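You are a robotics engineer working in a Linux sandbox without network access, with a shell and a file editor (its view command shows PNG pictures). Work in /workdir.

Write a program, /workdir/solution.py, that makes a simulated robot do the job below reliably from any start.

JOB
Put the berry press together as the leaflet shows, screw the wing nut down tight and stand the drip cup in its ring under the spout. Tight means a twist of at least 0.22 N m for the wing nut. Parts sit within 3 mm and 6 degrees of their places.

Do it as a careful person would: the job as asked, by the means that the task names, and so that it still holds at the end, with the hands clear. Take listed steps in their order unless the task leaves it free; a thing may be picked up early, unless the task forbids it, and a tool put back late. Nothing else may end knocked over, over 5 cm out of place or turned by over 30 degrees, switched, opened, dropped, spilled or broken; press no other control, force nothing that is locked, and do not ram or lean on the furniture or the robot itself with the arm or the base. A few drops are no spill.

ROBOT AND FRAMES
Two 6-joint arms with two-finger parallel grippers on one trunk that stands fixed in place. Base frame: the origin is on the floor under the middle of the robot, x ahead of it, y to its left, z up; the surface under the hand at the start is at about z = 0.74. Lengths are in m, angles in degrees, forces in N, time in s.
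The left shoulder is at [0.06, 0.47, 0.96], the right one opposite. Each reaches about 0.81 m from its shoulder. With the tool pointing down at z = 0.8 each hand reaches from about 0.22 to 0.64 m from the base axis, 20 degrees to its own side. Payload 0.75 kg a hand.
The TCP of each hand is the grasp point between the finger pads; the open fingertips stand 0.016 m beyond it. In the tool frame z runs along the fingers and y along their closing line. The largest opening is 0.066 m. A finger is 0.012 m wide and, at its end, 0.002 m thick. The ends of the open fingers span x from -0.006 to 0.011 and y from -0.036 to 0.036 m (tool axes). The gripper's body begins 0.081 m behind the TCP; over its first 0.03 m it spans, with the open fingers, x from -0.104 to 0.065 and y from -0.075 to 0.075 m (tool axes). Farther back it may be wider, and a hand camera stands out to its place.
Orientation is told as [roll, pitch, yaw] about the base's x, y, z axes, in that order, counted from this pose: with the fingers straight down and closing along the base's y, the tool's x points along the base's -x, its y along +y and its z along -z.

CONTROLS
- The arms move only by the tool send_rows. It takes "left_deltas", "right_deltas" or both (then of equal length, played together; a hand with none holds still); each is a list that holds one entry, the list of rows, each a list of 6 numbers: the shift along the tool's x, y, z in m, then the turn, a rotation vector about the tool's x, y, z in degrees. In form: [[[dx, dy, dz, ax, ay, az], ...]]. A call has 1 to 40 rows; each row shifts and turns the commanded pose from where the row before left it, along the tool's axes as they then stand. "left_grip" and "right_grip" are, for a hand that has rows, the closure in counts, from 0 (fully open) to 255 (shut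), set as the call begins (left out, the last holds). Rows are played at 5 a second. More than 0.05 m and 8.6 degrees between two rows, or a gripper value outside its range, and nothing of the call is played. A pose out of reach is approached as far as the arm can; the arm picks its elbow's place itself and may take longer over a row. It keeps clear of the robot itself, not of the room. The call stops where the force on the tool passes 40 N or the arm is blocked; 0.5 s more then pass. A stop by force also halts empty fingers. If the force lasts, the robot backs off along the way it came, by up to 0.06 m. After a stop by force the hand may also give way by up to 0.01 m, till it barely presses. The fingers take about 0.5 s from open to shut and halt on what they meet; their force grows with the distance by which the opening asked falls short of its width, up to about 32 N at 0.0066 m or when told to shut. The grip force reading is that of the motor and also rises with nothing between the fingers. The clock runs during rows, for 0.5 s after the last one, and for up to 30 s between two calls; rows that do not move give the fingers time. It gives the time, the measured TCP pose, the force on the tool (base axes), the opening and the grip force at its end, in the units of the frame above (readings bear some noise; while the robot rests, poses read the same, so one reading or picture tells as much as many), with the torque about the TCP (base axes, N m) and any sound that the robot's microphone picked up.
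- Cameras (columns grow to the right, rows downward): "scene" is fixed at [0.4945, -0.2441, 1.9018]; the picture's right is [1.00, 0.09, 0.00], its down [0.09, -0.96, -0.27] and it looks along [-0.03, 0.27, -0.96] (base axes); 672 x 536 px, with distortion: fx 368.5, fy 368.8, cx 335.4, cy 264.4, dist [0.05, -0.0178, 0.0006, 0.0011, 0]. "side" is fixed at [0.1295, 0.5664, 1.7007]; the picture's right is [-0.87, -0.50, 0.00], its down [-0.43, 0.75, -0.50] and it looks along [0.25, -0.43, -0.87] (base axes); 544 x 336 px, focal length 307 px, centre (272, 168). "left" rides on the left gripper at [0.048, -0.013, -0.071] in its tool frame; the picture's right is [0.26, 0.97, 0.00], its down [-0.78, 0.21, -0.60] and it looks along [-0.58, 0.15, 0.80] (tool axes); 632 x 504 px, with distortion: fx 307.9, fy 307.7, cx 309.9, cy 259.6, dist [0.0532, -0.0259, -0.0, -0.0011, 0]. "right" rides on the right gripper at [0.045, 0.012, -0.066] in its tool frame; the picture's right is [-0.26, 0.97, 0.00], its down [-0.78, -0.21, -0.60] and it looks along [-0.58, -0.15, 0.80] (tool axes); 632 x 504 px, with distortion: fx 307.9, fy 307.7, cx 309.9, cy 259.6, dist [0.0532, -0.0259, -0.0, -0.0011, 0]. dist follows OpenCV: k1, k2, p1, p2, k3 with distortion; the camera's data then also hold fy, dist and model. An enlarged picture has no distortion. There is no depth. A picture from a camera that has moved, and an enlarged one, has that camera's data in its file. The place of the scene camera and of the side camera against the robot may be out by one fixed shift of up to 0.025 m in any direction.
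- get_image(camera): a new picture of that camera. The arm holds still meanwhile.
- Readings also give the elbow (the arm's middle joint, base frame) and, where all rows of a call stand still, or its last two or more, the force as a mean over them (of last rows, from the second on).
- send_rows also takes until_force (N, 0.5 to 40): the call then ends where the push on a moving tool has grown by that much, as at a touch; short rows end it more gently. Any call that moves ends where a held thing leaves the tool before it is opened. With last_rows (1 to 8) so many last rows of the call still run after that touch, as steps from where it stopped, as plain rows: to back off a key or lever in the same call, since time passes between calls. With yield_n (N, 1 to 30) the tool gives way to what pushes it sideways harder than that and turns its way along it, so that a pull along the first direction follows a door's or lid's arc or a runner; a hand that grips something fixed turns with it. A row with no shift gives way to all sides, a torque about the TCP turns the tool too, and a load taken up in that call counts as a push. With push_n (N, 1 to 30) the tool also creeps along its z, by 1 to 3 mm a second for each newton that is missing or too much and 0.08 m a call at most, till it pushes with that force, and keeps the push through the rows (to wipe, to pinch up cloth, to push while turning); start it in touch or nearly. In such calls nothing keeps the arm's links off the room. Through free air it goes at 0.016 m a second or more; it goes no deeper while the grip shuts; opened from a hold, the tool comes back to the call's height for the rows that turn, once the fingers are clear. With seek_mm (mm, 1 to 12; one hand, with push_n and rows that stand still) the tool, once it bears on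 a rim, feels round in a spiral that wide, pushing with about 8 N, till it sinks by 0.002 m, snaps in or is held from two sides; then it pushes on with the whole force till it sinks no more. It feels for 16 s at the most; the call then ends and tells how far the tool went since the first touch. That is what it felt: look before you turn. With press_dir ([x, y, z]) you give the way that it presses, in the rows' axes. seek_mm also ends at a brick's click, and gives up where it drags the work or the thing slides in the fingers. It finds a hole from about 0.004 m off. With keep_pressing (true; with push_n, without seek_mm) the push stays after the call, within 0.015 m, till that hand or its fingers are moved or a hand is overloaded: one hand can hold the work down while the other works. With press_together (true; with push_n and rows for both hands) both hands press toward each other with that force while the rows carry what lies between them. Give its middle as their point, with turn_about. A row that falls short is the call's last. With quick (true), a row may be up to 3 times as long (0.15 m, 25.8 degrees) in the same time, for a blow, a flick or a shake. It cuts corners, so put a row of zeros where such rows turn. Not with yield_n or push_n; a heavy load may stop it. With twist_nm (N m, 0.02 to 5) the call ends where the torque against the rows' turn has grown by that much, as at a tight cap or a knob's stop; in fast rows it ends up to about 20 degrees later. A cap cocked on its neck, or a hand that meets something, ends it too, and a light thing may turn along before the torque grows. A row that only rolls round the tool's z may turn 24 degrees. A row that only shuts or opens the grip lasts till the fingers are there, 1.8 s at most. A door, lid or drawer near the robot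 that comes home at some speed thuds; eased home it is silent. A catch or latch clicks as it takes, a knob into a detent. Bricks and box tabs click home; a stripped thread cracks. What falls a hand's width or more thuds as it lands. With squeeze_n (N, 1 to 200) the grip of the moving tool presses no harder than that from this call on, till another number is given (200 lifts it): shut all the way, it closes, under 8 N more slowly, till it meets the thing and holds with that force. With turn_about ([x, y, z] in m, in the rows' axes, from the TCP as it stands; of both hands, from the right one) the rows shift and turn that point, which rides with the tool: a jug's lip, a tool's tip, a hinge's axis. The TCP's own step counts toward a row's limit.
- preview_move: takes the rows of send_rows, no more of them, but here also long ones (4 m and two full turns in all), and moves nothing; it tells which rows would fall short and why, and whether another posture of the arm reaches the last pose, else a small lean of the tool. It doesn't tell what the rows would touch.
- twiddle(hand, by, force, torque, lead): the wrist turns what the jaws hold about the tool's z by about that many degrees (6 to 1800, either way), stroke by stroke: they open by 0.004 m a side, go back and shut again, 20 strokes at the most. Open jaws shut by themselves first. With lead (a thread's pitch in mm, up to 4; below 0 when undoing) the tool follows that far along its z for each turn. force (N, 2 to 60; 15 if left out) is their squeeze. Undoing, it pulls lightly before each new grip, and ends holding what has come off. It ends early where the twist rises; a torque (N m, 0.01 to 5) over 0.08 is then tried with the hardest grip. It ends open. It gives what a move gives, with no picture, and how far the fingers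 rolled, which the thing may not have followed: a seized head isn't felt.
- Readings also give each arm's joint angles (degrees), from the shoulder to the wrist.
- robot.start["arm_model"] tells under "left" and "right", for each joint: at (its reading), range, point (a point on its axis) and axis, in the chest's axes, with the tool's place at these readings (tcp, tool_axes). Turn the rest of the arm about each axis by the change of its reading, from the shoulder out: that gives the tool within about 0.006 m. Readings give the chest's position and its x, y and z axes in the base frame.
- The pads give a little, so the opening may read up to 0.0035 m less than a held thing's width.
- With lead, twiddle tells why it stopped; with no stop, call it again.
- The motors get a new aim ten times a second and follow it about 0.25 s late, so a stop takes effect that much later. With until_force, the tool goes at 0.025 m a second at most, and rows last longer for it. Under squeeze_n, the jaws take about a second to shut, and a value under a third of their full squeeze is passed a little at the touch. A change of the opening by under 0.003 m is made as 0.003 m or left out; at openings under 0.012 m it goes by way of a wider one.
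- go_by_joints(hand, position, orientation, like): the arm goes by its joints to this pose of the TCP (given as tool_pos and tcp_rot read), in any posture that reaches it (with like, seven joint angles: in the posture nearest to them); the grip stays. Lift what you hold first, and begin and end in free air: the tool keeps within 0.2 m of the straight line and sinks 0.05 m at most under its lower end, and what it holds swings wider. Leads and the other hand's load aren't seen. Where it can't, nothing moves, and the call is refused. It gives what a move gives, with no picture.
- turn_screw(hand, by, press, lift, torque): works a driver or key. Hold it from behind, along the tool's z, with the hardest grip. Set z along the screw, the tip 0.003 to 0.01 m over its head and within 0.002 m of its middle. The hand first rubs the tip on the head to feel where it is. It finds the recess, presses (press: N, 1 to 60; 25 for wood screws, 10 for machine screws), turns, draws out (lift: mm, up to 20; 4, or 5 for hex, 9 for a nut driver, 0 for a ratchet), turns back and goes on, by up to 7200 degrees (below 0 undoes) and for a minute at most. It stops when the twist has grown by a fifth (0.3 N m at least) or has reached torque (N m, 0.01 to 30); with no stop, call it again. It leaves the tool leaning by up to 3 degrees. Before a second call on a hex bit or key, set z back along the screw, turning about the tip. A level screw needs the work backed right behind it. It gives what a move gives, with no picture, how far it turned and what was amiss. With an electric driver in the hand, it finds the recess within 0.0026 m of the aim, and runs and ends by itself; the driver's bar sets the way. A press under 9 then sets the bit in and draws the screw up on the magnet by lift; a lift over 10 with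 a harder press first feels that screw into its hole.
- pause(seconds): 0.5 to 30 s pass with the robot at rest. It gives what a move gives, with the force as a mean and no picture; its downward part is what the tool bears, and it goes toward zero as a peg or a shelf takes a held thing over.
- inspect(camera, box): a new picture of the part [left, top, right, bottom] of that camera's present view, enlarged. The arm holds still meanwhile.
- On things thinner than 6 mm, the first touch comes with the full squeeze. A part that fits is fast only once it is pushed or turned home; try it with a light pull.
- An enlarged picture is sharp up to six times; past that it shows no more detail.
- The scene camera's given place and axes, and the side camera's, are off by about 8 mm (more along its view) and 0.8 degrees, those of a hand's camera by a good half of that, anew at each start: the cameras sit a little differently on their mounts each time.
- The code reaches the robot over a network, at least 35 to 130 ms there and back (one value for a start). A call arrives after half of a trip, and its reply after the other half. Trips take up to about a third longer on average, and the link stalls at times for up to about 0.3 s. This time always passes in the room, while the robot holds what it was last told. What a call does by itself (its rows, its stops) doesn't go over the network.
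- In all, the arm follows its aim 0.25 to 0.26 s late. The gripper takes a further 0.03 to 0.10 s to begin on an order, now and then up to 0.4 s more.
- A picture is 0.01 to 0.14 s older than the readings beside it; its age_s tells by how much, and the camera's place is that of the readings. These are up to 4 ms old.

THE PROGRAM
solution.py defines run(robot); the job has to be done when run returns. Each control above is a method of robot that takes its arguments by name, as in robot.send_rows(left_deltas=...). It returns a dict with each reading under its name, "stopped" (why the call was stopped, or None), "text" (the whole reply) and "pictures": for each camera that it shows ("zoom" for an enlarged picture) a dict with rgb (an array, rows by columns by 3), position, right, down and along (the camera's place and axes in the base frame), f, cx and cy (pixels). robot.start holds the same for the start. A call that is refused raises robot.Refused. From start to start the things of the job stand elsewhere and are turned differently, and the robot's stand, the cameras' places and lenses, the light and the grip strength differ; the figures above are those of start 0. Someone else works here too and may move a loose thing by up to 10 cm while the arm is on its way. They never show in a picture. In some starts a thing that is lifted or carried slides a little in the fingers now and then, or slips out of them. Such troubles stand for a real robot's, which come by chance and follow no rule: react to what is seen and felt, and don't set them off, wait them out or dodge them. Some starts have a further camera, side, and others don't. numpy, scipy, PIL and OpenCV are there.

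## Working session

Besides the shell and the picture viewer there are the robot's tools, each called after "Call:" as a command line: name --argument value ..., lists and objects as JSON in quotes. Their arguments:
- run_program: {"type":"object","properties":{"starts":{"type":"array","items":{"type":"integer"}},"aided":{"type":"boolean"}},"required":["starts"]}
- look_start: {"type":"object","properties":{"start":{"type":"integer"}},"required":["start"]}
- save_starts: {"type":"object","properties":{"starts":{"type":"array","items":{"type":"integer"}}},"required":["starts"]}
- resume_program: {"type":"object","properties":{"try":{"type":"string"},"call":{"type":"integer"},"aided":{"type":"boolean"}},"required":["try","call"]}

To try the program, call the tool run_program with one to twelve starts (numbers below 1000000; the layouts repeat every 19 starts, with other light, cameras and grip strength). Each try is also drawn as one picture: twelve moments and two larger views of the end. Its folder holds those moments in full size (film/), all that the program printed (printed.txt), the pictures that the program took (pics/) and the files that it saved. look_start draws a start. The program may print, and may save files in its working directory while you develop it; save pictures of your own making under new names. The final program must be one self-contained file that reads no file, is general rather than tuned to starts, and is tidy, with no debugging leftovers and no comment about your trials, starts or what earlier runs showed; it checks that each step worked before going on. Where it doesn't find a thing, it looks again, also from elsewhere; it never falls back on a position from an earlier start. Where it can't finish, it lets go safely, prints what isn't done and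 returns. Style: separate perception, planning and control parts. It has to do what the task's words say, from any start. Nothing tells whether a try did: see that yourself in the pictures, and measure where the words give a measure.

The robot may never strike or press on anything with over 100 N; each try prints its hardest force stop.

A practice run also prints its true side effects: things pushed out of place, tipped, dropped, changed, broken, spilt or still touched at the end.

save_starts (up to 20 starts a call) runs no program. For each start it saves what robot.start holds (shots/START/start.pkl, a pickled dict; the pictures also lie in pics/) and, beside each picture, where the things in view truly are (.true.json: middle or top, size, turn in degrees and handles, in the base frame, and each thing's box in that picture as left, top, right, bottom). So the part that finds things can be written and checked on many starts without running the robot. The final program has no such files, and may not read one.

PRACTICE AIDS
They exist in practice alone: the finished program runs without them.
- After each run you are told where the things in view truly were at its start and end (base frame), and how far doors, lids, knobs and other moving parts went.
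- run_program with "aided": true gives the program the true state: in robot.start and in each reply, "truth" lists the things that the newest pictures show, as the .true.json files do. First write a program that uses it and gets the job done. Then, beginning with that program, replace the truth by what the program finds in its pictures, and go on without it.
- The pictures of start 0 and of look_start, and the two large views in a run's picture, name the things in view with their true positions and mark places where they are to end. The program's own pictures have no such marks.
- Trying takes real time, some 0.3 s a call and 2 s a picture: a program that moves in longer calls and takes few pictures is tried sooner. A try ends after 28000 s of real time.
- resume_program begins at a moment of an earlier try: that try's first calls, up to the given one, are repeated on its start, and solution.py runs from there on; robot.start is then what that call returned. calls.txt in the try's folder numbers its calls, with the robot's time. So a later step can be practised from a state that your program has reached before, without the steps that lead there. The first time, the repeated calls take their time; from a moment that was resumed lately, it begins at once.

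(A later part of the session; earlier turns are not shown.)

```bash
cd /workdir; cat src/60_job.py
```

```text
# ======================================================================================
# Control: the steps of the job
# ======================================================================================

PARKED = {"left": np.array([35, -30, 75, 0, 100, 0]) * DEG, "right": np.array([-35, -30, 75, 0, 100, 0]) * DEG}

FINAL_TWIST = 0.40  # N m: well over the leaflet's 0.22, and too little to drag the press along

SEARCH_POINTS = np.array([(x, y, TABLE_Z) for x, y in ((0.3, 0.1), (0.3, 0.45), (0.55, 0.5), (0.58, 0.2))])

TRIAL_RADII = np.array([0, 0, 1, 1, 1.2, 1.4, 0, 1.6, 1.8, 2, 1, 2.2, 2.4, 2.6, 1.5, 2.8, 3, 3.2]) * MM


class Job:
    def __init__(self, robot):
        self.arms = {hand: Arm(robot, hand) for hand in HANDS}
        self.eyes = Eyes(robot)
        self.world, self.planner, self.active = None, None, None
        self.goals, self.tight, self.troubles, self.searched = [], False, [], {}

    def travel(self, arm, q):
        """Moves an arm through free air, once the other is out of the way."""
        if self.active is not arm:
            self.park()
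        self.active = arm
        if np.isnan(q).any():
            raise Trouble(f"the {arm.name} arm cannot reach")
        arm.follow(self.planner.route(arm, q))

    def park(self):
        """Takes the working arm out of the way and out of the scene camera's view."""
        arm = self.active
        if arm is not None:
            if not arm.has_part():
                arm.held, end = None, self.planner.way_out(arm)
                if end is not None:
                    arm.through([end], free=False)
            arm.follow(self.planner.route(arm, PARKED[arm.name]))
            arm.anchor()
        self.active = None

    def prepare(self):
        """Clears the view, surveys the table and measures the errors of both arms."""
        if self.world is None:
            for arm in self.arms.values():
                arm.follow([arm.q - np.array([0, 8, 0, 0, 0, 0]) * DEG, PARKED[arm.name]])
            self.eyes.survey()
            self.world = self.eyes.world
            self.planner = Planner(self.world, {hand: arm.kin for hand, arm in self.arms.items()})
        for arm in self.arms.values():
            arm.calibration = self.world.calibration
            self.calibrate(arm)
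        for hand, arm in self.arms.items():
            arm.kin = self.planner.kinematics[hand] = arm.kin.with_limits(arm.offsets, arm.offsets)
        self.eyes.settle_survey()
        self.goals = [goal for step in leaflet_goals(self.world.press) for goal in self.planner.hardest_first(step)]
        return True

    def calibrate(self, arm):
        """Looks at the press from three different postures, and from more if it is hard to make out."""
        visited, good = [], 0
        for distances in ((0.30, 0.26, 0.28), (0.24, 0.33)):
            looks = []
            for distance in distances:
                visited.append(self.planner.new_vantage(arm, apply(self.world.press, DISH_FLOOR * Z), distance, visited))
                self.travel(arm, visited[-1])
                looks.append((self.eyes.hand_view(arm), copy.copy(arm)))
            self.eyes.learn_mount(arm, [view for view, _ in looks])
            for view, then in looks:
                then.camera = arm.camera
                good += self.eyes.calibrate(then, view)
                log("offsets", arm.name, r1(arm.offsets, 1 / DEG), r1(then.q, 1 / DEG, 0))  #D
            if good >= 2:
                return
        raise Trouble(f"the {arm.name} hand's camera does not find the press")

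    def approach(self, plan, parts):
        """Has a chain of holds planned for one of the parts, and goes over it with a hand near that part.

        Returns the chain, or None if there is none.
        """
        chain, planner = plan(parts), self.planner.stretched()
        for _ in range(4):
            if chain is None:
                break
            log("=====", describe(chain))  #D
            take = chain[0]
            arm, part, tool = self.arms[take.hand], take.site, take.tool(take.pose)
            self.travel(arm, planner.stand_off(arm, take))
            part.fresh = False
            self.eyes.see_part(arm, part, neighbours=True)
            chain = plan([part], [arm.name], tool) or plan(parts)
            if chain and (chain[0].hand, chain[0].site) == (arm.name, part):
                take = chain[0]
                near = shifted(take.tool(take.pose), 1.2 * APPROACH * take.room)
                if (np.linalg.norm(step_between(tool, near)[3:]) > 25 * DEG
                        or planner.line_gap(arm, near, take.opening) < 2 * MM):
                    self.travel(arm, planner.stand_off(arm, take))
                log("chain", describe(chain))  #D
                return chain
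        return None

    def reach(self, take):
        """Brings the fingers to just in front of a part, after a last look at it; returns the tool's pose on it."""
        arm, part = self.arms[take.hand], take.site
        relative = inverse(part.T) @ take.pose
        arm.set_opening(take.opening)
        arm.through([shifted(take.tool(take.pose), share * APPROACH * take.room) for share in (1.2, 1)], 20 * MM)
        self.eyes.see_part(arm, part)
        check_truth(self, part, "near")  #D
        tool = take.tool(part.T @ relative)
        arm.through([shifted(tool, distance * MM * take.room) for distance in (30, 18)])
        arm.through([shifted(tool, 6 * MM * take.room)])
        return tool

    def drag(self, hold):
        """Hooks a fingertip into a part and slides it along the table."""
        arm, part, shift = self.arms[hold.hand], hold.site, hold.lift[0]
        tool = self.reach(hold)
        hooked = shifted(tool, -HOOK_DEPTH * Z)
        log("drag from", r1(arm.miss(tool, FINGERTIP)), r1(arm.force, 1), r1(arm.q, 1 / DEG), r1(hold.lift[0]))  #D
        arm.through([tool, hooked], 4 * MM, free=False)
        log("hooked", r1(arm.miss(tool, FINGERTIP)), r1(arm.force, 1))  #D
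        snap("hooked", self.eyes.hand_view(arm), [])  #D
        arm.through([shifted(hooked, shift)], 5 * MM, free=False)
        log("dragged", r1(arm.miss(shifted(tool, shift), FINGERTIP)), r1(arm.force, 1))  #D
        snap("dragged", self.eyes.hand_view(arm), [])  #D
        arm.through([shifted(tool, shift + APPROACH * Z)], free=False)
        self.survey(part.kind)
        if any(np.linalg.norm(other.middle - part.middle) < 10 * MM for other in self.world.loose(part.kind)):
            raise Trouble(f"the {part.kind.name} has not followed the fingertips")

    def pick(self, take):
        """Takes up a part."""
        arm, part = self.arms[take.hand], take.site
        part.T = take.pose
        tool = self.reach(take)
        arm.through([tool], free=False)
        log("at part", r1(arm.pose[:3, :3].T @ arm.miss(tool, PAD)))  #D
        arm.close(take.width, 12 if part.kind is CUP else 200)
        log("closed", r1([arm.opening, take.width]))  #D
        if not -4.5 * MM < arm.opening - take.width < 3 * MM:
            arm.release(take)
            self.world.letdowns.append(part)
            raise Trouble(f"the fingers did not close on the {part.kind.name}")
        arm.held, arm.take, arm.grasp = part, take, pinched(part, inverse(part.T) @ arm.pose, take.grasp)
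        arm.through([shifted(tool, step) for step in take.lift], free=False)
        if part.kind is HOOP:
            self.check_grasp(arm, self.eyes.hand_view(arm))

    def check_grasp(self, arm, view):
        """Looks at the part in the fingers; tells whether it can be made out. A hoop that has begun to tip will go on."""
        seen = self.eyes.see_held(arm, view)
        swivel = angle_between(arm.grasp[:3, 2], arm.take.grasp[:3, 2])
        if arm.held.kind is HOOP and swivel > (12 + 3 * len(self.troubles)) * DEG:
            snap("droop", view, [(arm.held.shape, arm.held_pose)])  #D
            raise Trouble("the hoop hangs down in the fingers")
        return seen

    def hoist(self, arm):
        arm.through([self.planner.raised(arm, arm.aimed_pose)], 20 * MM, free=False)

    def lay_back(self, arm):
        """Leaves the held part where it was taken. While it props the hand up, the hand draws away from its far end."""
        (first, *onward), away = self.planner.way_back(arm)
        self.travel(arm, arm.kin.solve(first))
        drawn = 0.0
        with contextlib.suppress(Trouble):
            for T in onward:
                arm.through([shifted(T, drawn * away)], 8 * MM, free=False)
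                drawn += np.clip(2 * (arm.miss(arm.aimed_pose, PAD)[2] - 8 * MM), 0, 25 * MM)
                log("  lay", r1(arm.miss(arm.aimed_pose, PAD)), r1([drawn]), r1(arm.force, 1))  #D
        arm.release(arm.take)

    def sight(self, arm, put):
        """Looks at the held part and the press; returns the part's seat as it appears to this arm."""
        for _ in range(2):
            view = self.eyes.hand_view(arm)
            held = self.check_grasp(arm, view)
            press = self.eyes.see_press(arm, view) if put.site.in_press else None
            keep_look(self, arm, view, press)  #D
            if press is None:
                return put.pose
            if held and press.quality > 0.5:
                return press.T @ inverse(self.world.press) @ put.pose
            if held and press.seen < 0.05:
                return put.pose
        raise Trouble(f"the {arm.held.kind.name} and its place cannot be made out")

    def hover(self, arm, put):
        """Carries the held part to the start of its approach; returns its seat as seen from there.

        The hoop may tip in the fingers, so it comes to the press from high above, after a look at it.
        """
        start = arm.holding_at(shifted(put.pose, put.site.approach[0]))
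        if arm.held.kind is HOOP and put.site.in_press:
            self.hoist(arm)
            self.travel(arm, arm.kin.solve(self.planner.raised(arm, start)))
            self.check_grasp(arm, self.eyes.hand_view(arm))
        self.travel(arm, arm.kin.solve(shifted(start, 8 * MM * Z)))
        arm.through([start])
        return self.sight(arm, put)

    def feel_in(self, arm, put, seat):
        """Tries spots round the seat, lightly, till the part passes the rim; returns the seat where it did."""
        entry, setbacks = put.site.entry, min(len(self.troubles), 3)
        for k, radius in enumerate(TRIAL_RADII):
            spot = shifted(seat, (1 + 0.25 * setbacks) * radius * turn((2.4 * k + len(self.troubles)) * Z) @ X)
            for height in (6, 3, 1) if k % 3 == 0 else (3, 1):
                arm.through([arm.holding_at(spot, entry + height * MM)])
            log("try", k, off(arm, seat))  #D
            if arm.lower(spot, max(entry - 11 * MM, -3 * MM)) < entry - min(6 * MM, 0.6 * entry):
                log("in", k, off(arm, seat))  #D
                return spot
            arm.through([arm.holding_at(spot, entry + (6 if k % 3 < 2 else 10) * MM)], 4 * MM, free=False)
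            if k % 3 == 2:
                seat = self.sight(arm, put)
        raise Trouble(f"the {arm.held.kind.name} does not go in")

    def insert(self, arm, put, seat):
        """Takes the held part from the start of its approach down onto its seat."""
        goal = put.site
        arm.through([arm.holding_at(shifted(seat, shift)) for shift in goal.approach[:-1]])
        arm.through([arm.holding_at(shifted(seat, goal.approach[-1]))])
        if arm.is_caught():
            raise Trouble(f"the {arm.name} hand is caught on the way to the {goal.kind.name}'s place")
        seat = self.sight(arm, put)
        checkpoint(self, goal.name, put=put, seat=seat)  #D
        if goal.in_press:
            seat = self.feel_in(arm, put, seat)
            for _ in range(6):
                before = arm.height_over(seat)
                if before < 9 * MM or arm.lower(seat, 4 * MM, 10 * MM) > before - 3 * MM:
                    break
        height = arm.lower(seat, -3 * MM if goal.in_press else -24 * MM)
        log("down", off(arm, seat))  #D
        if goal.in_press and height > np.clip(goal.entry - 10 * MM, 7 * MM, 18 * MM):
            raise Trouble(f"the {goal.kind.name} does not go all the way down")
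        if height < -15 * MM:
            raise Trouble(f"nothing bears the {goal.kind.name} there")
        arm.through([arm.holding_at(seat, height - 1 * MM)], free=False)

    def put(self, put, goal):
        """Leaves the held part where planned. If it has moved in the fingers, its way to the goal is planned anew."""
        arm = self.arms[put.hand]
        for _ in range(3):
            seat = self.hover(arm, put)
            slip = step_between(put.grasp @ frame(PAD), arm.grasp @ frame(PAD))
            log("slip", rs(slip))  #D
            if np.linalg.norm(slip[:3]) < 4 * MM and np.linalg.norm(slip[3:]) < 5 * DEG:
                break
            planned, put = put, self.planner.plan_held(arm, goal, put.site is goal) or put
            log("anew", describe([put]))  #D
            if put is planned:
                break
        else:
            seat = self.hover(arm, put)
        try:
            self.insert(arm, put, seat)
        except Trouble:
            if goal.kind is not HOOP:
                arm.through([arm.holding_at(shifted(seat, shift)) for shift in put.site.approach[::-1]], free=False)
            raise
        self.let_go(arm, put)

    def let_go(self, arm, put):
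        part, goal = arm.held, put.site
        part.T = put.pose if goal.in_press else self.world.rest(part.kind, arm.held_pose, 9 * Z)
        part.placed, part.fresh, goal.part = goal.in_press, False, part
        arm.release(put)
        if goal.in_press and not self.eyes.sits(arm, part):
            self.inspect(arm, goal)

    def inspect(self, arm, goal):
        """Looks from elsewhere at a part that was not seen to sit. If it then turns up loose, its goal is open again."""
        part, visited = goal.part, [arm.q]
        for _ in range(2):
            visited.append(self.planner.new_vantage(arm, part.middle, 0.2, visited))
            self.travel(arm, visited[-1])
            if self.eyes.sits(arm, part):
                return
        log("DOUBT", goal.name)  #D
        part.placed = False
        self.survey()
        if sum(other.kind is part.kind for other in self.world.parts) == part.kind.count:
            goal.part = None
            raise Trouble(f"the {part.kind.name} has not stayed in its place")
        part.placed, goal.doubtful = True, True
        self.world.parts.append(part)

    def run_down(self, arm, crank, nut, look):
        """Cranks the nut down its thread till about a turn is left; returns its foot as it appears to this arm."""
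        T = look()
        angle = heading(T) + 90 * DEG
        angle += math.pi * (np.dot([math.cos(angle), math.sin(angle), 0], crank.axes[:, 2]) < 0)
        for rise in (40, 22, 0):
            arm.through([crank.tool(T[:3, 3] + rise * MM * Z, angle)], free=rise > 0)
        for _ in range(9):
            turns = min((nut.T[2, 3] - self.world.press[2, 3] - STACK_TOP - 2.2 * MM) / PITCH, 1)
            if turns < 0.1:
                return T[:3, 3]
            shares = np.linspace(0, turns, math.ceil(36 * turns) + 1)[1:]
            arm.through([crank.tool(T[:3, 3] - share * PITCH * Z, angle - share * 2 * math.pi) for share in shares],
                        10 * MM, free=False)
            if turns < 1:
                return T[:3, 3] - turns * PITCH * Z
            T = look()
            if abs(wrap(angle - 12 * DEG - heading(T), math.pi)) > 35 * DEG:
                raise Trouble("the wing nut has not followed the fingertips")
        raise Trouble("the wing nut does not go down its thread")

    def draw_tight(self, arm, crank, foot, friction):
        """Pushes the wing on in short steps, each from where the fingertips have got to, till the twist is high enough."""
        bias, swing = friction
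        twist, spun, before = 0.0, 0.0, apply(arm.pose, FINGERTIP) - foot
        for _ in range(110):
            lever_arm = apply(arm.pose, FINGERTIP) - foot
            angle, radius = math.atan2(lever_arm[1], lever_arm[0]), np.linalg.norm(lever_arm[:2])
            ahead = np.array([math.sin(angle), -math.cos(angle), 0])
            twist = radius * ((bias - arm.force) @ ahead - abs(swing @ ahead))
            spun, before = spun + (lever_arm - before) @ ahead / crank.RADIUS, lever_arm
            log("  draw", round(angle / DEG), round(spun / DEG), r1([radius, lever_arm[2]]), "twist", round(twist, 2), r1(arm.force, 1), r1(arm.miss(arm.aimed_pose, FINGERTIP)))  #D
            if twist > FINAL_TWIST:
                return
            if spun > 2.2 * 2 * math.pi or np.linalg.norm(arm.miss(arm.aimed_pose, FINGERTIP)) > 75 * MM:
                break
            stray = crank.tip(foot - Z * PITCH * min(spun / (2 * math.pi), 1), angle) - foot - lever_arm
            stride = 6.5 * MM if twist < 0.15 else (6.5 - 3.5 * abs(unit(swing) @ ahead)) * MM
            arm.through([shifted(arm.aimed_pose, stride * ahead + 0.5 * stray)], free=False)
        raise Trouble("the wing nut does not get tight")

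    def tighten(self, nut):
        """Screws the nut down with the shut fingertips behind one of its wings."""
        crank = self.planner.crank(nut.T[:3, 3])
        arm = self.arms[crank.hand]
        over = crank.tool(nut.T[:3, 3] + 40 * MM * Z, math.atan2(*(nut.T[:3, 3] - arm.kin.shoulder)[1::-1]))
        self.travel(arm, arm.kin.solve(over))
        arm.set_opening(0)
        friction, look = arm.friction(), functools.partial(self.eyes.see_nut, arm, nut, [])
        try:
            self.draw_tight(arm, crank, self.run_down(arm, crank, nut, look), friction)
        finally:
            eased = shifted(arm.pose, 4 * MM * unit(np.cross(Z, arm.pose[:3, 3] - nut.middle)))
            arm.through([eased], free=False)
            arm.through([shifted(eased, 40 * MM * Z), over], free=False)
        look()
        if nut.T[2, 3] - self.world.press[2, 3] > STACK_TOP + 4 * MM:
            raise Trouble("the wing nut is stuck above the washer")
        self.tight = True
        self.survey()
        return True

    def next_goal(self, kind):
        return next(goal for goal in self.goals if goal.kind is kind and goal.part is None)

    def carry(self, parts, planner, away=()):
        """Takes one of the parts one stage on its way; tells whether there was a way."""
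        goal = self.next_goal(parts[0].kind)
        chain = self.approach(functools.partial(planner.plan, goal, away=away), parts)
        if chain:
            self.pick(chain[0])
            self.put(chain[1], goal)
        return bool(chain)

    def pull(self, parts):
        """Drags one of the parts into reach; tells whether there was a way."""
        chain = self.approach(self.planner.drag, parts)
        if chain:
            self.drag(chain[0])
        return bool(chain)

    def fetch(self, parts, away=()):
        """Moves one of the parts on; tells whether there was a way. For a far one the arm stretches, or drags it."""
        means = [lambda: self.carry(parts, self.planner.stretched(), away), lambda: self.pull(parts)]
        if len(self.troubles) % 2:
            means.reverse()
        return self.carry(parts, self.planner, away) or any(attempt() for attempt in means)

    def make_room(self, parts, goal):
        """Carries off a part that may be in the way; tells whether there was one."""
        others, points = self.planner.in_the_way(parts, goal)
        return any(self.carry([other], self.planner, points) for other in others[:4])

    def find(self, kind):
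        """The loose parts of a kind. If none is known, looks again from above and then with the hands' cameras."""
        if not self.world.loose(kind):
            self.survey(kind)
        for arm, point in itertools.product(self.arms.values(), SEARCH_POINTS):
            if self.world.loose(kind):
                break
            with contextlib.suppress(Trouble):
                side, visited = np.sign(arm.kin.shoulder[1]), self.searched.setdefault((arm.name, *point), [])
                visited.append(self.planner.new_vantage(arm, point * [1, side, 1], 0.3, visited))
                self.travel(arm, visited[-1])
                arm.set_opening(FULL_OPENING)
                self.eyes.search(arm, kind)
        if not self.world.loose(kind):
            raise Missing(f"no {kind.name} is to be found")
        return self.world.loose(kind)

    def advance(self, goal):
        """Makes one move toward a goal; tells whether it is met."""
        if goal.part is None:
            parts = self.find(goal.kind)
            if not (self.fetch(parts) or self.make_room(parts, goal)):
                raise Missing(f"no {goal.kind.name} can be brought to its place")
        return goal.part is not None

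    def look_ahead(self):
        """Gets a part out from behind the press while it can still be reached; tells whether all is done that can be."""
        return not any(self.fetch([part], [self.world.press[:3, 3]]) for part in self.planner.shadowed(self.goals))

    def recover(self, direct):
        """Gets back to a known state: a held part is built in, or else put down and the table looked over again."""
        arm = self.active
        if arm is not None and arm.has_part():
            if arm.held.kind is HOOP and np.linalg.norm((arm.pose - self.world.press)[:2, 3]) < 0.2:
                self.hoist(arm)
            self.eyes.see_held(arm, self.eyes.hand_view(arm))
            goal = self.next_goal(arm.held.kind)
            direct = direct and goal is next(other for other in self.goals if other.part is None)
            put = None if goal.kind is HOOP else self.planner.plan_held(arm, goal, direct)
            if put is None:
                self.lay_back(arm)
            else:
                self.put(put, goal)
            if goal.part is not None:
                return
        if self.world is not None:
            self.survey()

    def survey(self, wanted=None):
        """Clears the view and looks the table over again."""
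        self.park()
        before = self.world.press
        self.eyes.survey(wanted)
        for goal in self.goals:
            goal.seat = self.world.press @ inverse(before) @ goal.seat

    def persist(self, name, step, tries):
        """Repeats a step till it tells that it is done, and recovers from trouble on the way."""
        self.troubles, upset = [], False
        for _ in range(tries):
            try:
                if upset:
                    self.recover(direct=len(self.troubles) % 2)
                upset = False
                if step():
                    return
            except (Trouble, np.linalg.LinAlgError) as trouble:
                print(f"{name}: {trouble}")
                log("TROUBLE", name, trouble)  #D
                self.troubles, upset = self.troubles + [trouble], True
                if sum(isinstance(earlier, Missing) for earlier in self.troubles) == 3:
                    break
        raise Trouble(f"{name} did not work out")

    def assemble(self):
        self.persist("looking round", self.prepare, 3)
        checkpoint(self, "ready")  #D
        with contextlib.suppress(Trouble):
            self.persist("looking ahead", self.look_ahead, 8)
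        for goal in self.goals:
            log("#####", goal.name)  #D
            self.persist(goal.name, functools.partial(self.advance, goal), 20)
            if goal.kind is NUT:
                checkpoint(self, "nut on")  #D
                with contextlib.suppress(Trouble):
                    self.persist("tightening", functools.partial(self.tighten, goal.part), 5)

    def finish(self):
        """Sets down what a hand still holds, takes the hands clear and tells what is not done."""
        for _ in range(2):
            with contextlib.suppress(Trouble):
                if self.active is not None and self.active.has_part():
                    self.recover(direct=False)
        with contextlib.suppress(Trouble):
            self.park()
        undone = [goal.name for goal in self.goals if goal.part is None] if self.goals else ["all steps"]
        undone += ["tightening the wing nut"] * (not self.tight)
        unsure = [goal.name for goal in self.goals if goal.doubtful]
        print("Not done: " + ", ".join(undone) if undone else "The press is together, the nut is tight, the cup is in its ring.")
        if unsure:
            print("Built in, but not seen to sit: " + ", ".join(unsure))


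def pinched(part, touch, planned):
    """The tool's pose in a part's frame once the fingers have squared and centred the part between them."""
    if part.kind.fold:
        touch = turned_about(touch, apply(touch, PAD), turn_vector(turn_between(touch[:3, 1], planned[:3, 1])))
    across = touch[:3, 1]
    return shifted(touch, across * (across @ (apply(planned, PAD) - apply(touch, PAD))))


def run(robot):
    job = Job(robot)
    try:
        job.assemble()
    except Trouble as trouble:
        print(f"Giving up: {trouble}")
    finally:
        job.finish()
```

```bash
cd /workdir; cat src/00_head.py src/20_models.py src/40_goals.py src/50_arm.py
```

```text
"""Assembles the berry press with two arms.

The program has four parts: geometry and part models, perception (model fitting in the
pictures), planning (grasps, reach, clearance, regrasps) and control (arm motion and the
steps of the leaflet). Lengths are in metres, angles in radians unless a name says degrees.
"""
import contextlib
import copy
import functools
import itertools
import math

import cv2
import numpy as np
from numpy.lib.stride_tricks import sliding_window_view
from scipy.linalg import block_diag
from scipy.optimize import linprog
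from scipy.spatial import ConvexHull
from scipy.spatial.transform import Rotation

cv2.setNumThreads(1)

MM = 0.001
DEG = math.pi / 180
X, Y, Z = np.eye(3)
TABLE_Z = 0.74
HANDS = ("left", "right")


class Trouble(Exception):
    """A step did not work out; the caller looks again and retries or gives up."""


class Missing(Trouble):
    """No part of a kind is to be found or within reach."""
# ======================================================================================
# Models of the press, its parts and the gripper (sizes in mm, as the cameras see them)
# ======================================================================================

# The press frame lies on the table under the spindle, with x toward the spout.
POCKET_RADIUS, POCKET_TOP, DISH_FLOOR = 55 * MM, 88.3 * MM, 74 * MM
SPINDLE_TOP, RING_X, RING_FLOOR = 206.4 * MM, 132.8 * MM, 19.5 * MM
THREAD_START, STACK_TOP, PITCH = 198 * MM, 186 * MM, 2 * MM  # the way of the nut
SHOULDER = 60 * MM  # the height on a stave at which the hoop rests


def press_shape():
    red = [tube(85.5, 89.6, 79.3, 93)] + [box((88, 111.3), ys, (72.1, 85.8)) for ys in ((11.2, 13.8), (-13.8, -11.2))]
    for k in range(8):
        red += [box(xs, ys, (73, 88.3), k * math.pi / 4)
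                for xs, ys in (((44.65, 47.75), (-19.3, 19.3)), ((62.25, 65.35), (-19.3, 19.3)),
                               ((47.75, 62.25), (16.2, 19.3)), ((47.75, 62.25), (-19.3, -16.2)))]
    steel = [tube(0, 7.9, 119, 204), tube(0, 6.5, 202, 206.4), tube(28.1, 31.6, 17.8, 22.8, 132.8)]
    hidden = [tube(0, 85.5, 70, 74), tube(0, 8, 74, 120), box((80, 111), (-11, 11), (71, 73))]

    def keep(p):
        at_spout = (p[:, 0] > 80) & (p[:, 0] < 91) & (np.abs(p[:, 1]) < 16)
        return ~at_spout & (np.abs(p[:, 2] - 119) > 1) & (np.abs(p[:, 2] - 204) > 0.1)

    return Shape({"red": red, "steel": steel, "wood": [box((-104.1, 178.8), (-104, 104), (0, 17.8))], None: hidden},
                 4 * MM, keep)


PRESS = press_shape()
PRESS_BULK = Shape({None: [box((-104, 179), (-104, 104), (0, 18)), tube(0, 66, 18, 70), tube(0, 89, 68, 74),
                           tube(85, 90, 70, 93), tube(44.5, 68, 70, 88), box((85, 112), (-14, 14), (70, 86)),
                           tube(0, 8, 70, 206), tube(28, 31.6, 18, 23, 132.8)]})
RACK = Shape({"tray": [box((-127.5, 127.5), (-160.7, 160.7), (0, 8))]
              + [box((-75.3, 75.3), (y - 4, y + 4), (8, 18)) for y in (43.7, 113.5)]
              + [box((x - 20.6, x + 20.6), (y - 11.8, y + 11.8), (8, 20))
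                 for x in (-93.4, -31.1, 31.1, 93.4) for y in (-55.7, -125.9)]}, 6 * MM)
TRAY = Shape({"tray": [box((-124.7, 124.7), (-160.9, 160.9), (0, 8))], None: [tube(0, 13, 8, 16, 87, 5)]}, 6 * MM)
LEAFLET = Shape({"paper": [Block(np.array([(x, y + back, z) for x in (-210, 210) for y, z in ((0, 1), (150, 261))
                                           for back in (0, 4)]) * MM)],
                 None: [box((-210, 210), (4, 190), (0, 3))]}, 8 * MM, lambda p: p[:, 2] < 130)


def stave_shape():
    def block(*levels):
        return Block(np.array([(x * a, y * b, z) for a, b, z in levels for x in (-1, 1) for y in (-1, 1)]) * MM)
    return Shape({"wood": [block((6, 15, 0), (7, 16, 1.1), (7, 16, 60)),
                           block((3.05, 16, 59), (3.05, 16, 75), (1.05, 14, 78))]}, 2 * MM)


def barred(colour, ring, xs, half_width, zs):
    """A ring with two opposite bars along x."""
    bars = [box(np.multiply(xs, side), (-half_width, half_width), zs) for side in (-1, 1)]
    return Shape({colour: [ring] + bars}, 2.5 * MM)


def circle(radius, z, count=12):
    angles = np.linspace(0, 2 * math.pi, count, endpoint=False)
    return np.c_[radius * np.cos(angles), radius * np.sin(angles), np.full(count, z)]


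class Kind:
    """A sort of part. Its frame lies in the middle of its foot, with z up as it is built in.

    pinches lists where the finger pads may take it: (point in mm, closing direction in
    degrees or None for any, width in mm, extra cost). bore is the radius in mm of the hole at its
    top, by which it can be dragged. fold is its symmetry about z, 0 if round. leans are the ways
    in which it may lie.
    """

    def __init__(self, name, count, fold, shape, pinches, bore=0.0, leans=()):
        self.name, self.count, self.fold, self.shape, self.pinches = name, count, fold, shape, pinches
        self.turns = np.array([upright((0, 0, 0), yaw * DEG) for yaw in range(0, 360, 180 if fold else 15)])
        self.postures = [[turn(Z * yaw * DEG) for yaw in (range(0, 180, 12) if fold else [0])]]
        self.postures += [[turn(Z * yaw * DEG) @ turn(lean * DEG) for yaw in range(0, 360, 12)] for lean in leans]
        self.height = shape.corners[:, 2].max()
        self.hooks = circle((bore - 5) * MM, self.height, 12 if bore else 0)
        self.radius = np.hypot(*shape.corners[:, :2].T).max()
        self.colour = shape.colours[0]
        self.points = np.vstack([shape.corners] + [solid.edges(9 * MM)[:, :3] for solid in shape.solids])


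SIEVE = Kind("sieve disc", 1, 0, Shape({"steel": [tube(0, 42, 2.9, 3), tube(8.4, 13, 2.95, 22)]}, 2.5 * MM),
             [((0, 0, 15), None, 26, 0)], 8.4)
STAVE = Kind("stave", 8, 2, stave_shape(),
             [((0, 0, 52), 0, 14, 0), ((0, 0, 36), 0, 14, 0.3), ((0, 0, 72), 0, 6, 0.6), ((0, 0, 12), 0, 14, 1.5),
              ((0, 0, 50), 90, 32, 1.0), ((0, 0, 32), 90, 32, 1.3), ((0, 0, 12), 90, 32, 1.8), ((0, 0, 68), 90, 32, 2.0)],
             leans=(90 * Y, 70 * Y, 50 * Y, 90 * X, 68 * X))
HOOP = Kind("hoop", 1, 2, barred("steel", tube(60.8, 64.5, 0, 13.6), (63, 87.7), 5.8, (1, 12.8)),
            [((x, 0, 8), 90, 12, 0) for x in (77, -77)]
            + [(turn(Z * yaw * DEG) @ (62.6, 0, 8), yaw, 3.7, 2.0) for yaw in (45, 90, 135, 225, 270, 315)])
LUGS = Shape({"steel": HOOP.shape.solids[1:]}, 2.5 * MM, lambda p: np.abs(p[:, 0]) > 66)
PLATE = Kind("press plate", 1, 0, Shape({"wood": [tube(0, 44, 0, 14), tube(8.5, 17, 13, 60)]}, 2.5 * MM),
             [((0, 0, 50), None, 34, 0)], 8.5)
SPACER = Kind("spacer block", 2, 0, Shape({"brown": [tube(9, 25, 0, 11)]}, 2 * MM), [((0, 0, 8.5), None, 50, 0)], 9)
WASHER = Kind("thrust washer", 1, 0, Shape({"brass": [tube(8.8, 18, 0, 8)]}, 2 * MM), [((0, 0, 7), None, 36, 0)], 8.8)
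NUT = Kind("wing nut", 1, 2, barred("black", tube(8.4, 16, 0, 24), (14, 45), 5.1, (7.7, 22.5)),
           [((0, 0, 15), 90 + askew, 32, (askew / 50) ** 2) for askew in (0, 15, -15, 30, -30, 42, -42)]
           + [((x, 0, 15), 90, 10.2, 1.0) for x in (33, -33)], 8.4)
CUP = Kind("drip cup", 1, 0, Shape({"pale": [tube(23.8, 27, 1.8, 33.5), tube(0, 25, 0, 3)]}, 2.5 * MM),
           [((0, 0, 24), None, 54, 0), ((25.4, 0, 29), 0, 3.2, 5.0)])
KINDS = (SIEVE, STAVE, HOOP, PLATE, SPACER, WASHER, NUT, CUP)

# The gripper, in the tool frame. PAD is the middle of the patch that holds a part.
PAD, FINGERTIP = np.array([3.5, 0, 9]) * MM, np.array([3.6, 0, 16]) * MM
FULL_OPENING, FOREARM_RADIUS = 66 * MM, 38 * MM
BULGES = np.array([(53, 0, -82), (-104, 0, -116), (0, 66, -88), (0, -66, -88)]) * MM


def finger_blocks(opening, side):
    """The wedge at the end of a finger and the thick part behind it."""
    def block(*levels):
        return Block(np.array([(x, side * (opening / MM / 2 + y), z) for xs, ys, z in levels
                               for x in xs for y in ys]) * MM)
    knee = ((-19.9, 18.9), (5.1, 24.5), -36)
    return block(((-1.2, 8.5), (0, 1.7), 16), knee), block(knee, ((-27, 29), (6, 26.5), -44), ((-27, 29), (7, 26.5), -74))


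@functools.lru_cache(maxsize=64)
def fingers(opening_mm):
    """Both fingers at an opening, for finding them in a picture and for what they hide."""
    wedges, stems = zip(*(finger_blocks(opening_mm * MM, side) for side in (-1, 1)))
    return Shape({"black": list(wedges), None: list(stems)}, 1.5 * MM, lambda p: p[:, 2] > -22)


@functools.lru_cache(maxsize=256)
def hand_balls(opening_mm):
    """Balls that stand for the whole hand in clearance checks: middles and radii."""
    def lattice(xs, ys, zs, radius):
        return [(*point, radius) for point in itertools.product(xs, ys, zs)]

    balls = []
    for z in (16, 12, 7, 1, -6, -14, -23, -33, -44, -56, -68):
        x0, x1, y0, y1 = (np.interp(-z, (-16, 36, 46, 74), values) for values in
                          ((-1.2, -19.9, -27, -27), (8.5, 18.9, 28, 28), (0, 5.1, 6, 7), (1.7, 24.5, 26, 26)))
        radius = (16 - z) * 0.05
        ys = np.linspace(y0 + radius / 2, y1 - radius / 2, 2 if z > -10 else 3) + opening_mm / 2
        balls += lattice(np.linspace(x0 + radius / 2, x1 - radius / 2, 3 if z > -10 else 5), [*ys, *-ys], [z], radius)
    balls += lattice((-11, 11), np.linspace(-66, 66, 10), (-88,), 18)
    balls += lattice((-22, 22), (-12, 12), (-100, -122), 20)
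    balls += lattice((34, 53), (-12, 12), (-82,), 17)
    balls += lattice((-58, -78, -98), (-12, 12), (-122,), 26)
    balls += lattice((0,), (0,), (-150, -175, -200), 42)
    balls = np.array(balls) * MM
    return balls[:, :3], balls[:, 3]
# ======================================================================================
# Planning: where the parts go
# ======================================================================================

class Goal:
    """A place for a part: its seat, and the height over the seat at which it first meets a rim.

    approach leads from free air to just over that rim, in mm along the seat's x and above the rim.
    Free spots, where a part is left only for a while, have no name.
    """

    def __init__(self, name, kind, seat, entry=0.0, approach=((0, 22), (0, 19), (0, 11))):
        self.name, self.kind, self.seat, self.entry = name, kind, seat, entry
        self.approach = [out * MM * seat[:3, 0] + (entry + up * MM) * Z for out, up in approach]
        self.in_press, self.part, self.doubtful = name is not None, None, False
        self.turns = WASHER.turns if kind is NUT and self.in_press else kind.turns

    def way(self):
        """The displacements from its seat that the part goes through."""
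        return [frame(shift) for shift in (self.approach[0] + 8 * MM * Z, *self.approach, Z * self.entry / 2)]


class Crank:
    """The circle on which the shut fingertips push a wing of the nut round, with the tool's axes kept as they are."""

    RADIUS, LEVEL = 36 * MM, 12 * MM

    def __init__(self, hand, axes):
        self.hand, self.axes = hand, axes

    def tip(self, foot, angle):
        """The fingertips' place at an angle round the nut, whose foot is at the given point."""
        return foot + [self.RADIUS * math.cos(angle), self.RADIUS * math.sin(angle), self.LEVEL]

    def tool(self, foot, angle):
        return frame(self.tip(foot, angle) - self.axes @ FINGERTIP, self.axes)


def free_spot(kind, seat):
    return Goal(None, kind, seat, approach=((0, 42), (0, 22), (0, 14)))


def leaflet_goals(press):
    """The steps of the leaflet, in order. The goals within one step may be met in any order."""
    def on_spindle(name, kind, height):
        return Goal(name, kind, press @ upright((0, 0, height)), SPINDLE_TOP - height)

    pockets = [press @ upright((0, 0, 0), k * math.pi / 4) @ upright((POCKET_RADIUS, 0, DISH_FLOOR)) for k in range(8)]
    hub = DISH_FLOOR + SIEVE.height
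    stack = hub + PLATE.height + SPACER.height * np.arange(3)
    return [[on_spindle("sieve disc", SIEVE, DISH_FLOOR)],
            [Goal(f"stave {k + 1}", STAVE, seat, POCKET_TOP - DISH_FLOOR, ((10, 22), (0, 19), (0, 11)))
             for k, seat in enumerate(pockets)],
            [Goal("hoop", HOOP, press @ upright((0, 0, DISH_FLOOR + SHOULDER)), STAVE.height - SHOULDER,
                  ((0, 69), (0, 19), (0, 11)))],
            [on_spindle("press plate", PLATE, hub)],
            [on_spindle("lower spacer block", SPACER, stack[0])],
            [on_spindle("upper spacer block", SPACER, stack[1])],
            [on_spindle("thrust washer", WASHER, stack[2])],
            [on_spindle("wing nut", NUT, THREAD_START)],
            [Goal("drip cup", CUP, press @ upright((RING_X, 0, RING_FLOOR)), 5 * MM, ((22, 25), (22, 7), (0, 7)))]]
# ======================================================================================
# Control: moving one arm
# ======================================================================================

class Arm:
    """Moves one arm along paths of true joint angles.

    The joints are soft and stick, so each motor is aimed a little ahead of its joint:
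    by half its dead band toward where it is going, and by a learnt sag.
    """

    HALF_BAND = np.array([0.08, 0.75, 0.40, 0.25, 0.18, 0.22]) * DEG

    def __init__(self, robot, name):
        self.robot, self.name = robot, name
        self.kin = Kinematics(robot.start["arm_model"][name], robot.start["chest position"])
        self.calibration, self.limits = None, (self.kin.low + 1.7 * DEG, self.kin.high - 1.7 * DEG)
        self._note(robot.start)
        self.command, self.aim = self.read_pose, self.kin.solve(self.read_pose)
        self.camera = inverse(self.read_pose) @ camera_frame(robot.start["pictures"][name])
        self.sag, self.side, self.adrift = np.zeros(6), np.zeros(6), False
        self.held, self.take, self.grasp = None, None, None

    def _note(self, reply):
        self.read_pose = tool_frame(reply[self.name + "_tool_pos"], reply[self.name + "_tcp_rot"])
        self.opening, self.force = reply[self.name + "_width"], np.array(reply[self.name + "_contact_force"])
        self.joint_readings = list(reply[self.name + "_joint angles"])

    @property
    def offsets(self):
        return np.zeros(6) if self.calibration is None else self.calibration.offsets[self.name]

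    @property
    def q(self):
        fine = self.kin.solve(self.read_pose)
        return (self.kin.joints(self.joint_readings) if np.isnan(fine).any() else fine) + self.offsets

    @property
    def pose(self):
        return self.kin.forward(self.q)

    @property
    def aimed_q(self):
        return self.aim + self.offsets

    @property
    def aimed_pose(self):
        return self.kin.forward(self.aimed_q)

    @property
    def held_pose(self):
        return self.pose @ inverse(self.grasp)

    def _send(self, commands, rest, **options):
        rows = []
        for T in commands:
            step, self.command = inverse(self.command) @ T, T
            rows.append([*step[:3, 3].tolist(), *(turn_vector(step[:3, :3]) / DEG).tolist()])
        rows += [[0.0] * 6] * rest
        for first in range(0, len(rows), 40):
            try:
                reply = self.robot.send_rows(**{self.name + "_deltas": [rows[first:first + 40]]}, **options)
            except self.robot.Refused as refusal:
                self._resync()
                raise Trouble(f"the {self.name} arm refused a move: {refusal}") from refusal
            self._note(reply)
            if reply["stopped"] or "out of reach" in reply["text"]:
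                log("STOP", reply["text"][:400])  #D
                self._resync()
                raise Trouble(f"the {self.name} arm stopped: {reply['stopped'] or 'out of reach'}")

    def _resync(self):
        """Takes up the command from where the arm is, after it has not done what was sent."""
        self.command, self.aim = self.read_pose, self.q - self.offsets
        self.sag, self.side, self.adrift = np.zeros(6), np.zeros(6), True

    def anchor(self):
        """Makes the command exactly known again after a stop, by an absolute move on the spot in free air."""
        if self.adrift:
            angles = Rotation.from_matrix(self.command[:3, :3] @ TOOL_DOWN).as_euler("xyz", degrees=True)
            before = self.read_pose  #D
            with contextlib.suppress(self.robot.Refused):
                self._note(self.robot.go_by_joints(hand=self.name, position=self.command[:3, 3].tolist(),
                                                   orientation=angles.tolist(), like=self.joint_readings))
                self.adrift = False
            log("anchor", rs(step_between(before, self.read_pose)), rs(step_between(self.command, self.read_pose)))  #D

    def follow(self, path, stride=30 * MM, free=True, rest=3):
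        """Goes through a list of joint vectors, at most a stride for each row.

        In free air, unless folded up, the arm learns its sag from where it ends, and on a long way also shortly before.
        """
        path = np.asarray(path) - self.offsets
        if np.isnan(path).any():
            raise Trouble(f"the {self.name} arm cannot reach")
        rows = self._paced(self.aim, path, stride)
        if free and len(rows) * stride > 0.2:
            self._play(rows[:-3], free, rest)
            rows = self._paced(self.aim, rows[-3:], stride)
        self._play(rows, free, rest)

    def _play(self, rows, free, rest):
        commands, anchor = [], self.q - self.offsets if free else self.aim
        for q in rows:
            going = np.abs(q - anchor) > 0.12 * DEG
            self.side, anchor = np.where(going, np.sign(q - anchor), self.side), np.where(going, q, anchor)
            commands.append(self.kin.forward(np.clip(q + self.sag + self.side * self.HALF_BAND, *self.limits)))
        self.aim = rows[-1]
        self._send(self._within_limits(commands), rest)
        if free:
            miss = self.aimed_q - self.q
            if np.linalg.norm(self.miss(self.aimed_pose, PAD)) > 14 * MM: log("  miss", self.name, r1(self.miss(self.aimed_pose, PAD)), r1(miss, 1 / DEG), r1(self.sag, 1 / DEG), r1(self.q, 1 / DEG, 0))  #D
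            if np.linalg.norm(self.miss(self.aimed_pose, PAD)) > 55 * MM:
                self._resync()
                raise Trouble(f"the {self.name} arm did not get there")
            if self.kin.outreach(self.aim) > 0.18:
                self.sag = np.clip(self.sag + 0.7 * miss, -3.5 * DEG, 3.5 * DEG)

    def _paced(self, start, path, stride):
        """Joint vectors, one for each row, that start and end gently."""
        fine = [start]
        for q in path:
            count = int(np.abs(q - fine[-1]).max() / (3 * DEG)) + 1
            fine += list(np.linspace(fine[-1], q, count + 1)[1:])
        fine = np.array(fine)
        places = np.array([self.kin.forward(q)[:3, 3] for q in fine])
        lengths = np.maximum(np.linalg.norm(np.diff(places, axis=0), axis=1),
                             np.abs(np.diff(fine, axis=0)).max(1) * 0.2) + 1e-9
        marks = np.r_[0, np.cumsum(lengths)]
        speeds = np.ones(math.ceil(marks[-1] / stride) + (marks[-1] > stride))
        speeds[[0, -1]] = 0.5
        wanted = np.cumsum(speeds) / speeds.sum() * marks[-1]
        return np.stack([np.interp(wanted, marks, joint) for joint in fine.T], 1)

    def _within_limits(self, commands):
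        """Splits the steps that are longer than a row may be."""
        result = []
        for T in commands:
            last = result[-1] if result else self.command
            step = step_between(last, T)
            count = int(max(np.linalg.norm(step[:3]) / (48 * MM), np.linalg.norm(step[3:]) / (8.4 * DEG))) + 1
            result += [moved(last, step * (k + 1) / count) for k in range(count)]
        return result

    def straight(self, poses):
        """Whether the joints can follow a dense row of poses."""
        path = self.kin.solve(np.array(poses))
        return np.all(np.abs(np.diff(path, axis=0)) < 30 * DEG) and self.kin.margin(path[1:]).min() > -2 * DEG

    def through(self, poses, stride=12 * MM, free=True, rest=3):
        """Goes on straight lines through the poses."""
        fine = [self.aimed_pose]
        for T in poses:
            fine += between(fine[-1], T, 8 * MM)
        if not self.straight(fine):
            raise Trouble(f"the {self.name} arm cannot reach")
        self.follow(self.kin.solve(np.array(fine[1:])), stride, free, rest)

    def miss(self, T, point):
        """How far a point that rides with the tool is from where it would be at pose T."""
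        return apply(self.pose, point) - apply(T, point)

    def friction(self):
        """Feels in free air what the joints add to the force reading: its mean, and its swing with the way of moving."""
        start, forces = self.aimed_pose, []
        outward = unit((start[:3, 3] - self.kin.shoulder) * [1, 1, 0])
        for distance in (-12, 3, 9, -5, -11):
            self.through([shifted(start, distance * MM * outward)], free=False)
            forces.append(self.force)
        log("friction", r1(forces, 1))  #D
        return np.mean(forces[1:], axis=0), (np.sum(forces[3:], axis=0) - np.sum(forces[1:3], axis=0)) / 4

    def is_caught(self):
        """Whether something holds the hand well off its aim."""
        return np.linalg.norm(self.miss(self.aimed_pose, PAD)) > 8 * MM and np.linalg.norm(self.force) > 15

    def has_part(self):
        return self.held is not None and self.opening > max(self.take.width - 5 * MM, 0.5 * MM)

    def holding_at(self, seat, height=0.0):
        """The tool's pose that holds the part at a height over a seat."""
        return shifted(seat, height * Z) @ self.grasp

    def height_over(self, seat):
        return self.held_pose[2, 3] - seat[2, 3]

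    def lower(self, seat, bottom, stride=4 * MM):
        """Lowers the held part step by step toward a height over a seat, till something bears it.

        Returns the height that it has reached.
        """
        aimed, unloaded = (self.aimed_pose @ inverse(self.grasp) - seat)[2, 3], self.force[2]
        for height in np.linspace(aimed, bottom, max(1, math.ceil((aimed - bottom) / stride)) + 1)[1:]:
            before = self.height_over(seat)
            self.through([self.holding_at(seat, height)], stride / 2, free=False)
            lag, load = self.height_over(seat) - height, self.force[2] - unloaded
            stalled = before - self.height_over(seat) < 0.3 * stride
            log("   lower", r1([height, lag]), round(load, 1))  #D
            if lag > 11 * MM or stalled and (lag > 6 * MM or lag > 2.5 * MM and load > 6):
                break
        return self.height_over(seat)

    def set_opening(self, opening):
        counts = int(np.clip(round(255 * (1 - opening / FULL_OPENING)), 0, 255))
        self._send([], 3, **{self.name + "_grip": counts})

    def close(self, width, force=200):
        """Shuts the fingers on a part, the last millimetres gently."""
        self.set_opening(width + 4 * MM)
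        self._send([], 7, squeeze_n=force, **{self.name + "_grip": 255})

    def release(self, hold):
        """Opens the fingers and withdraws them the way that a hold has room for."""
        self.held = None
        self.set_opening(hold.opening)
        self.through([shifted(self.aimed_pose, APPROACH * hold.room)], free=False)
```

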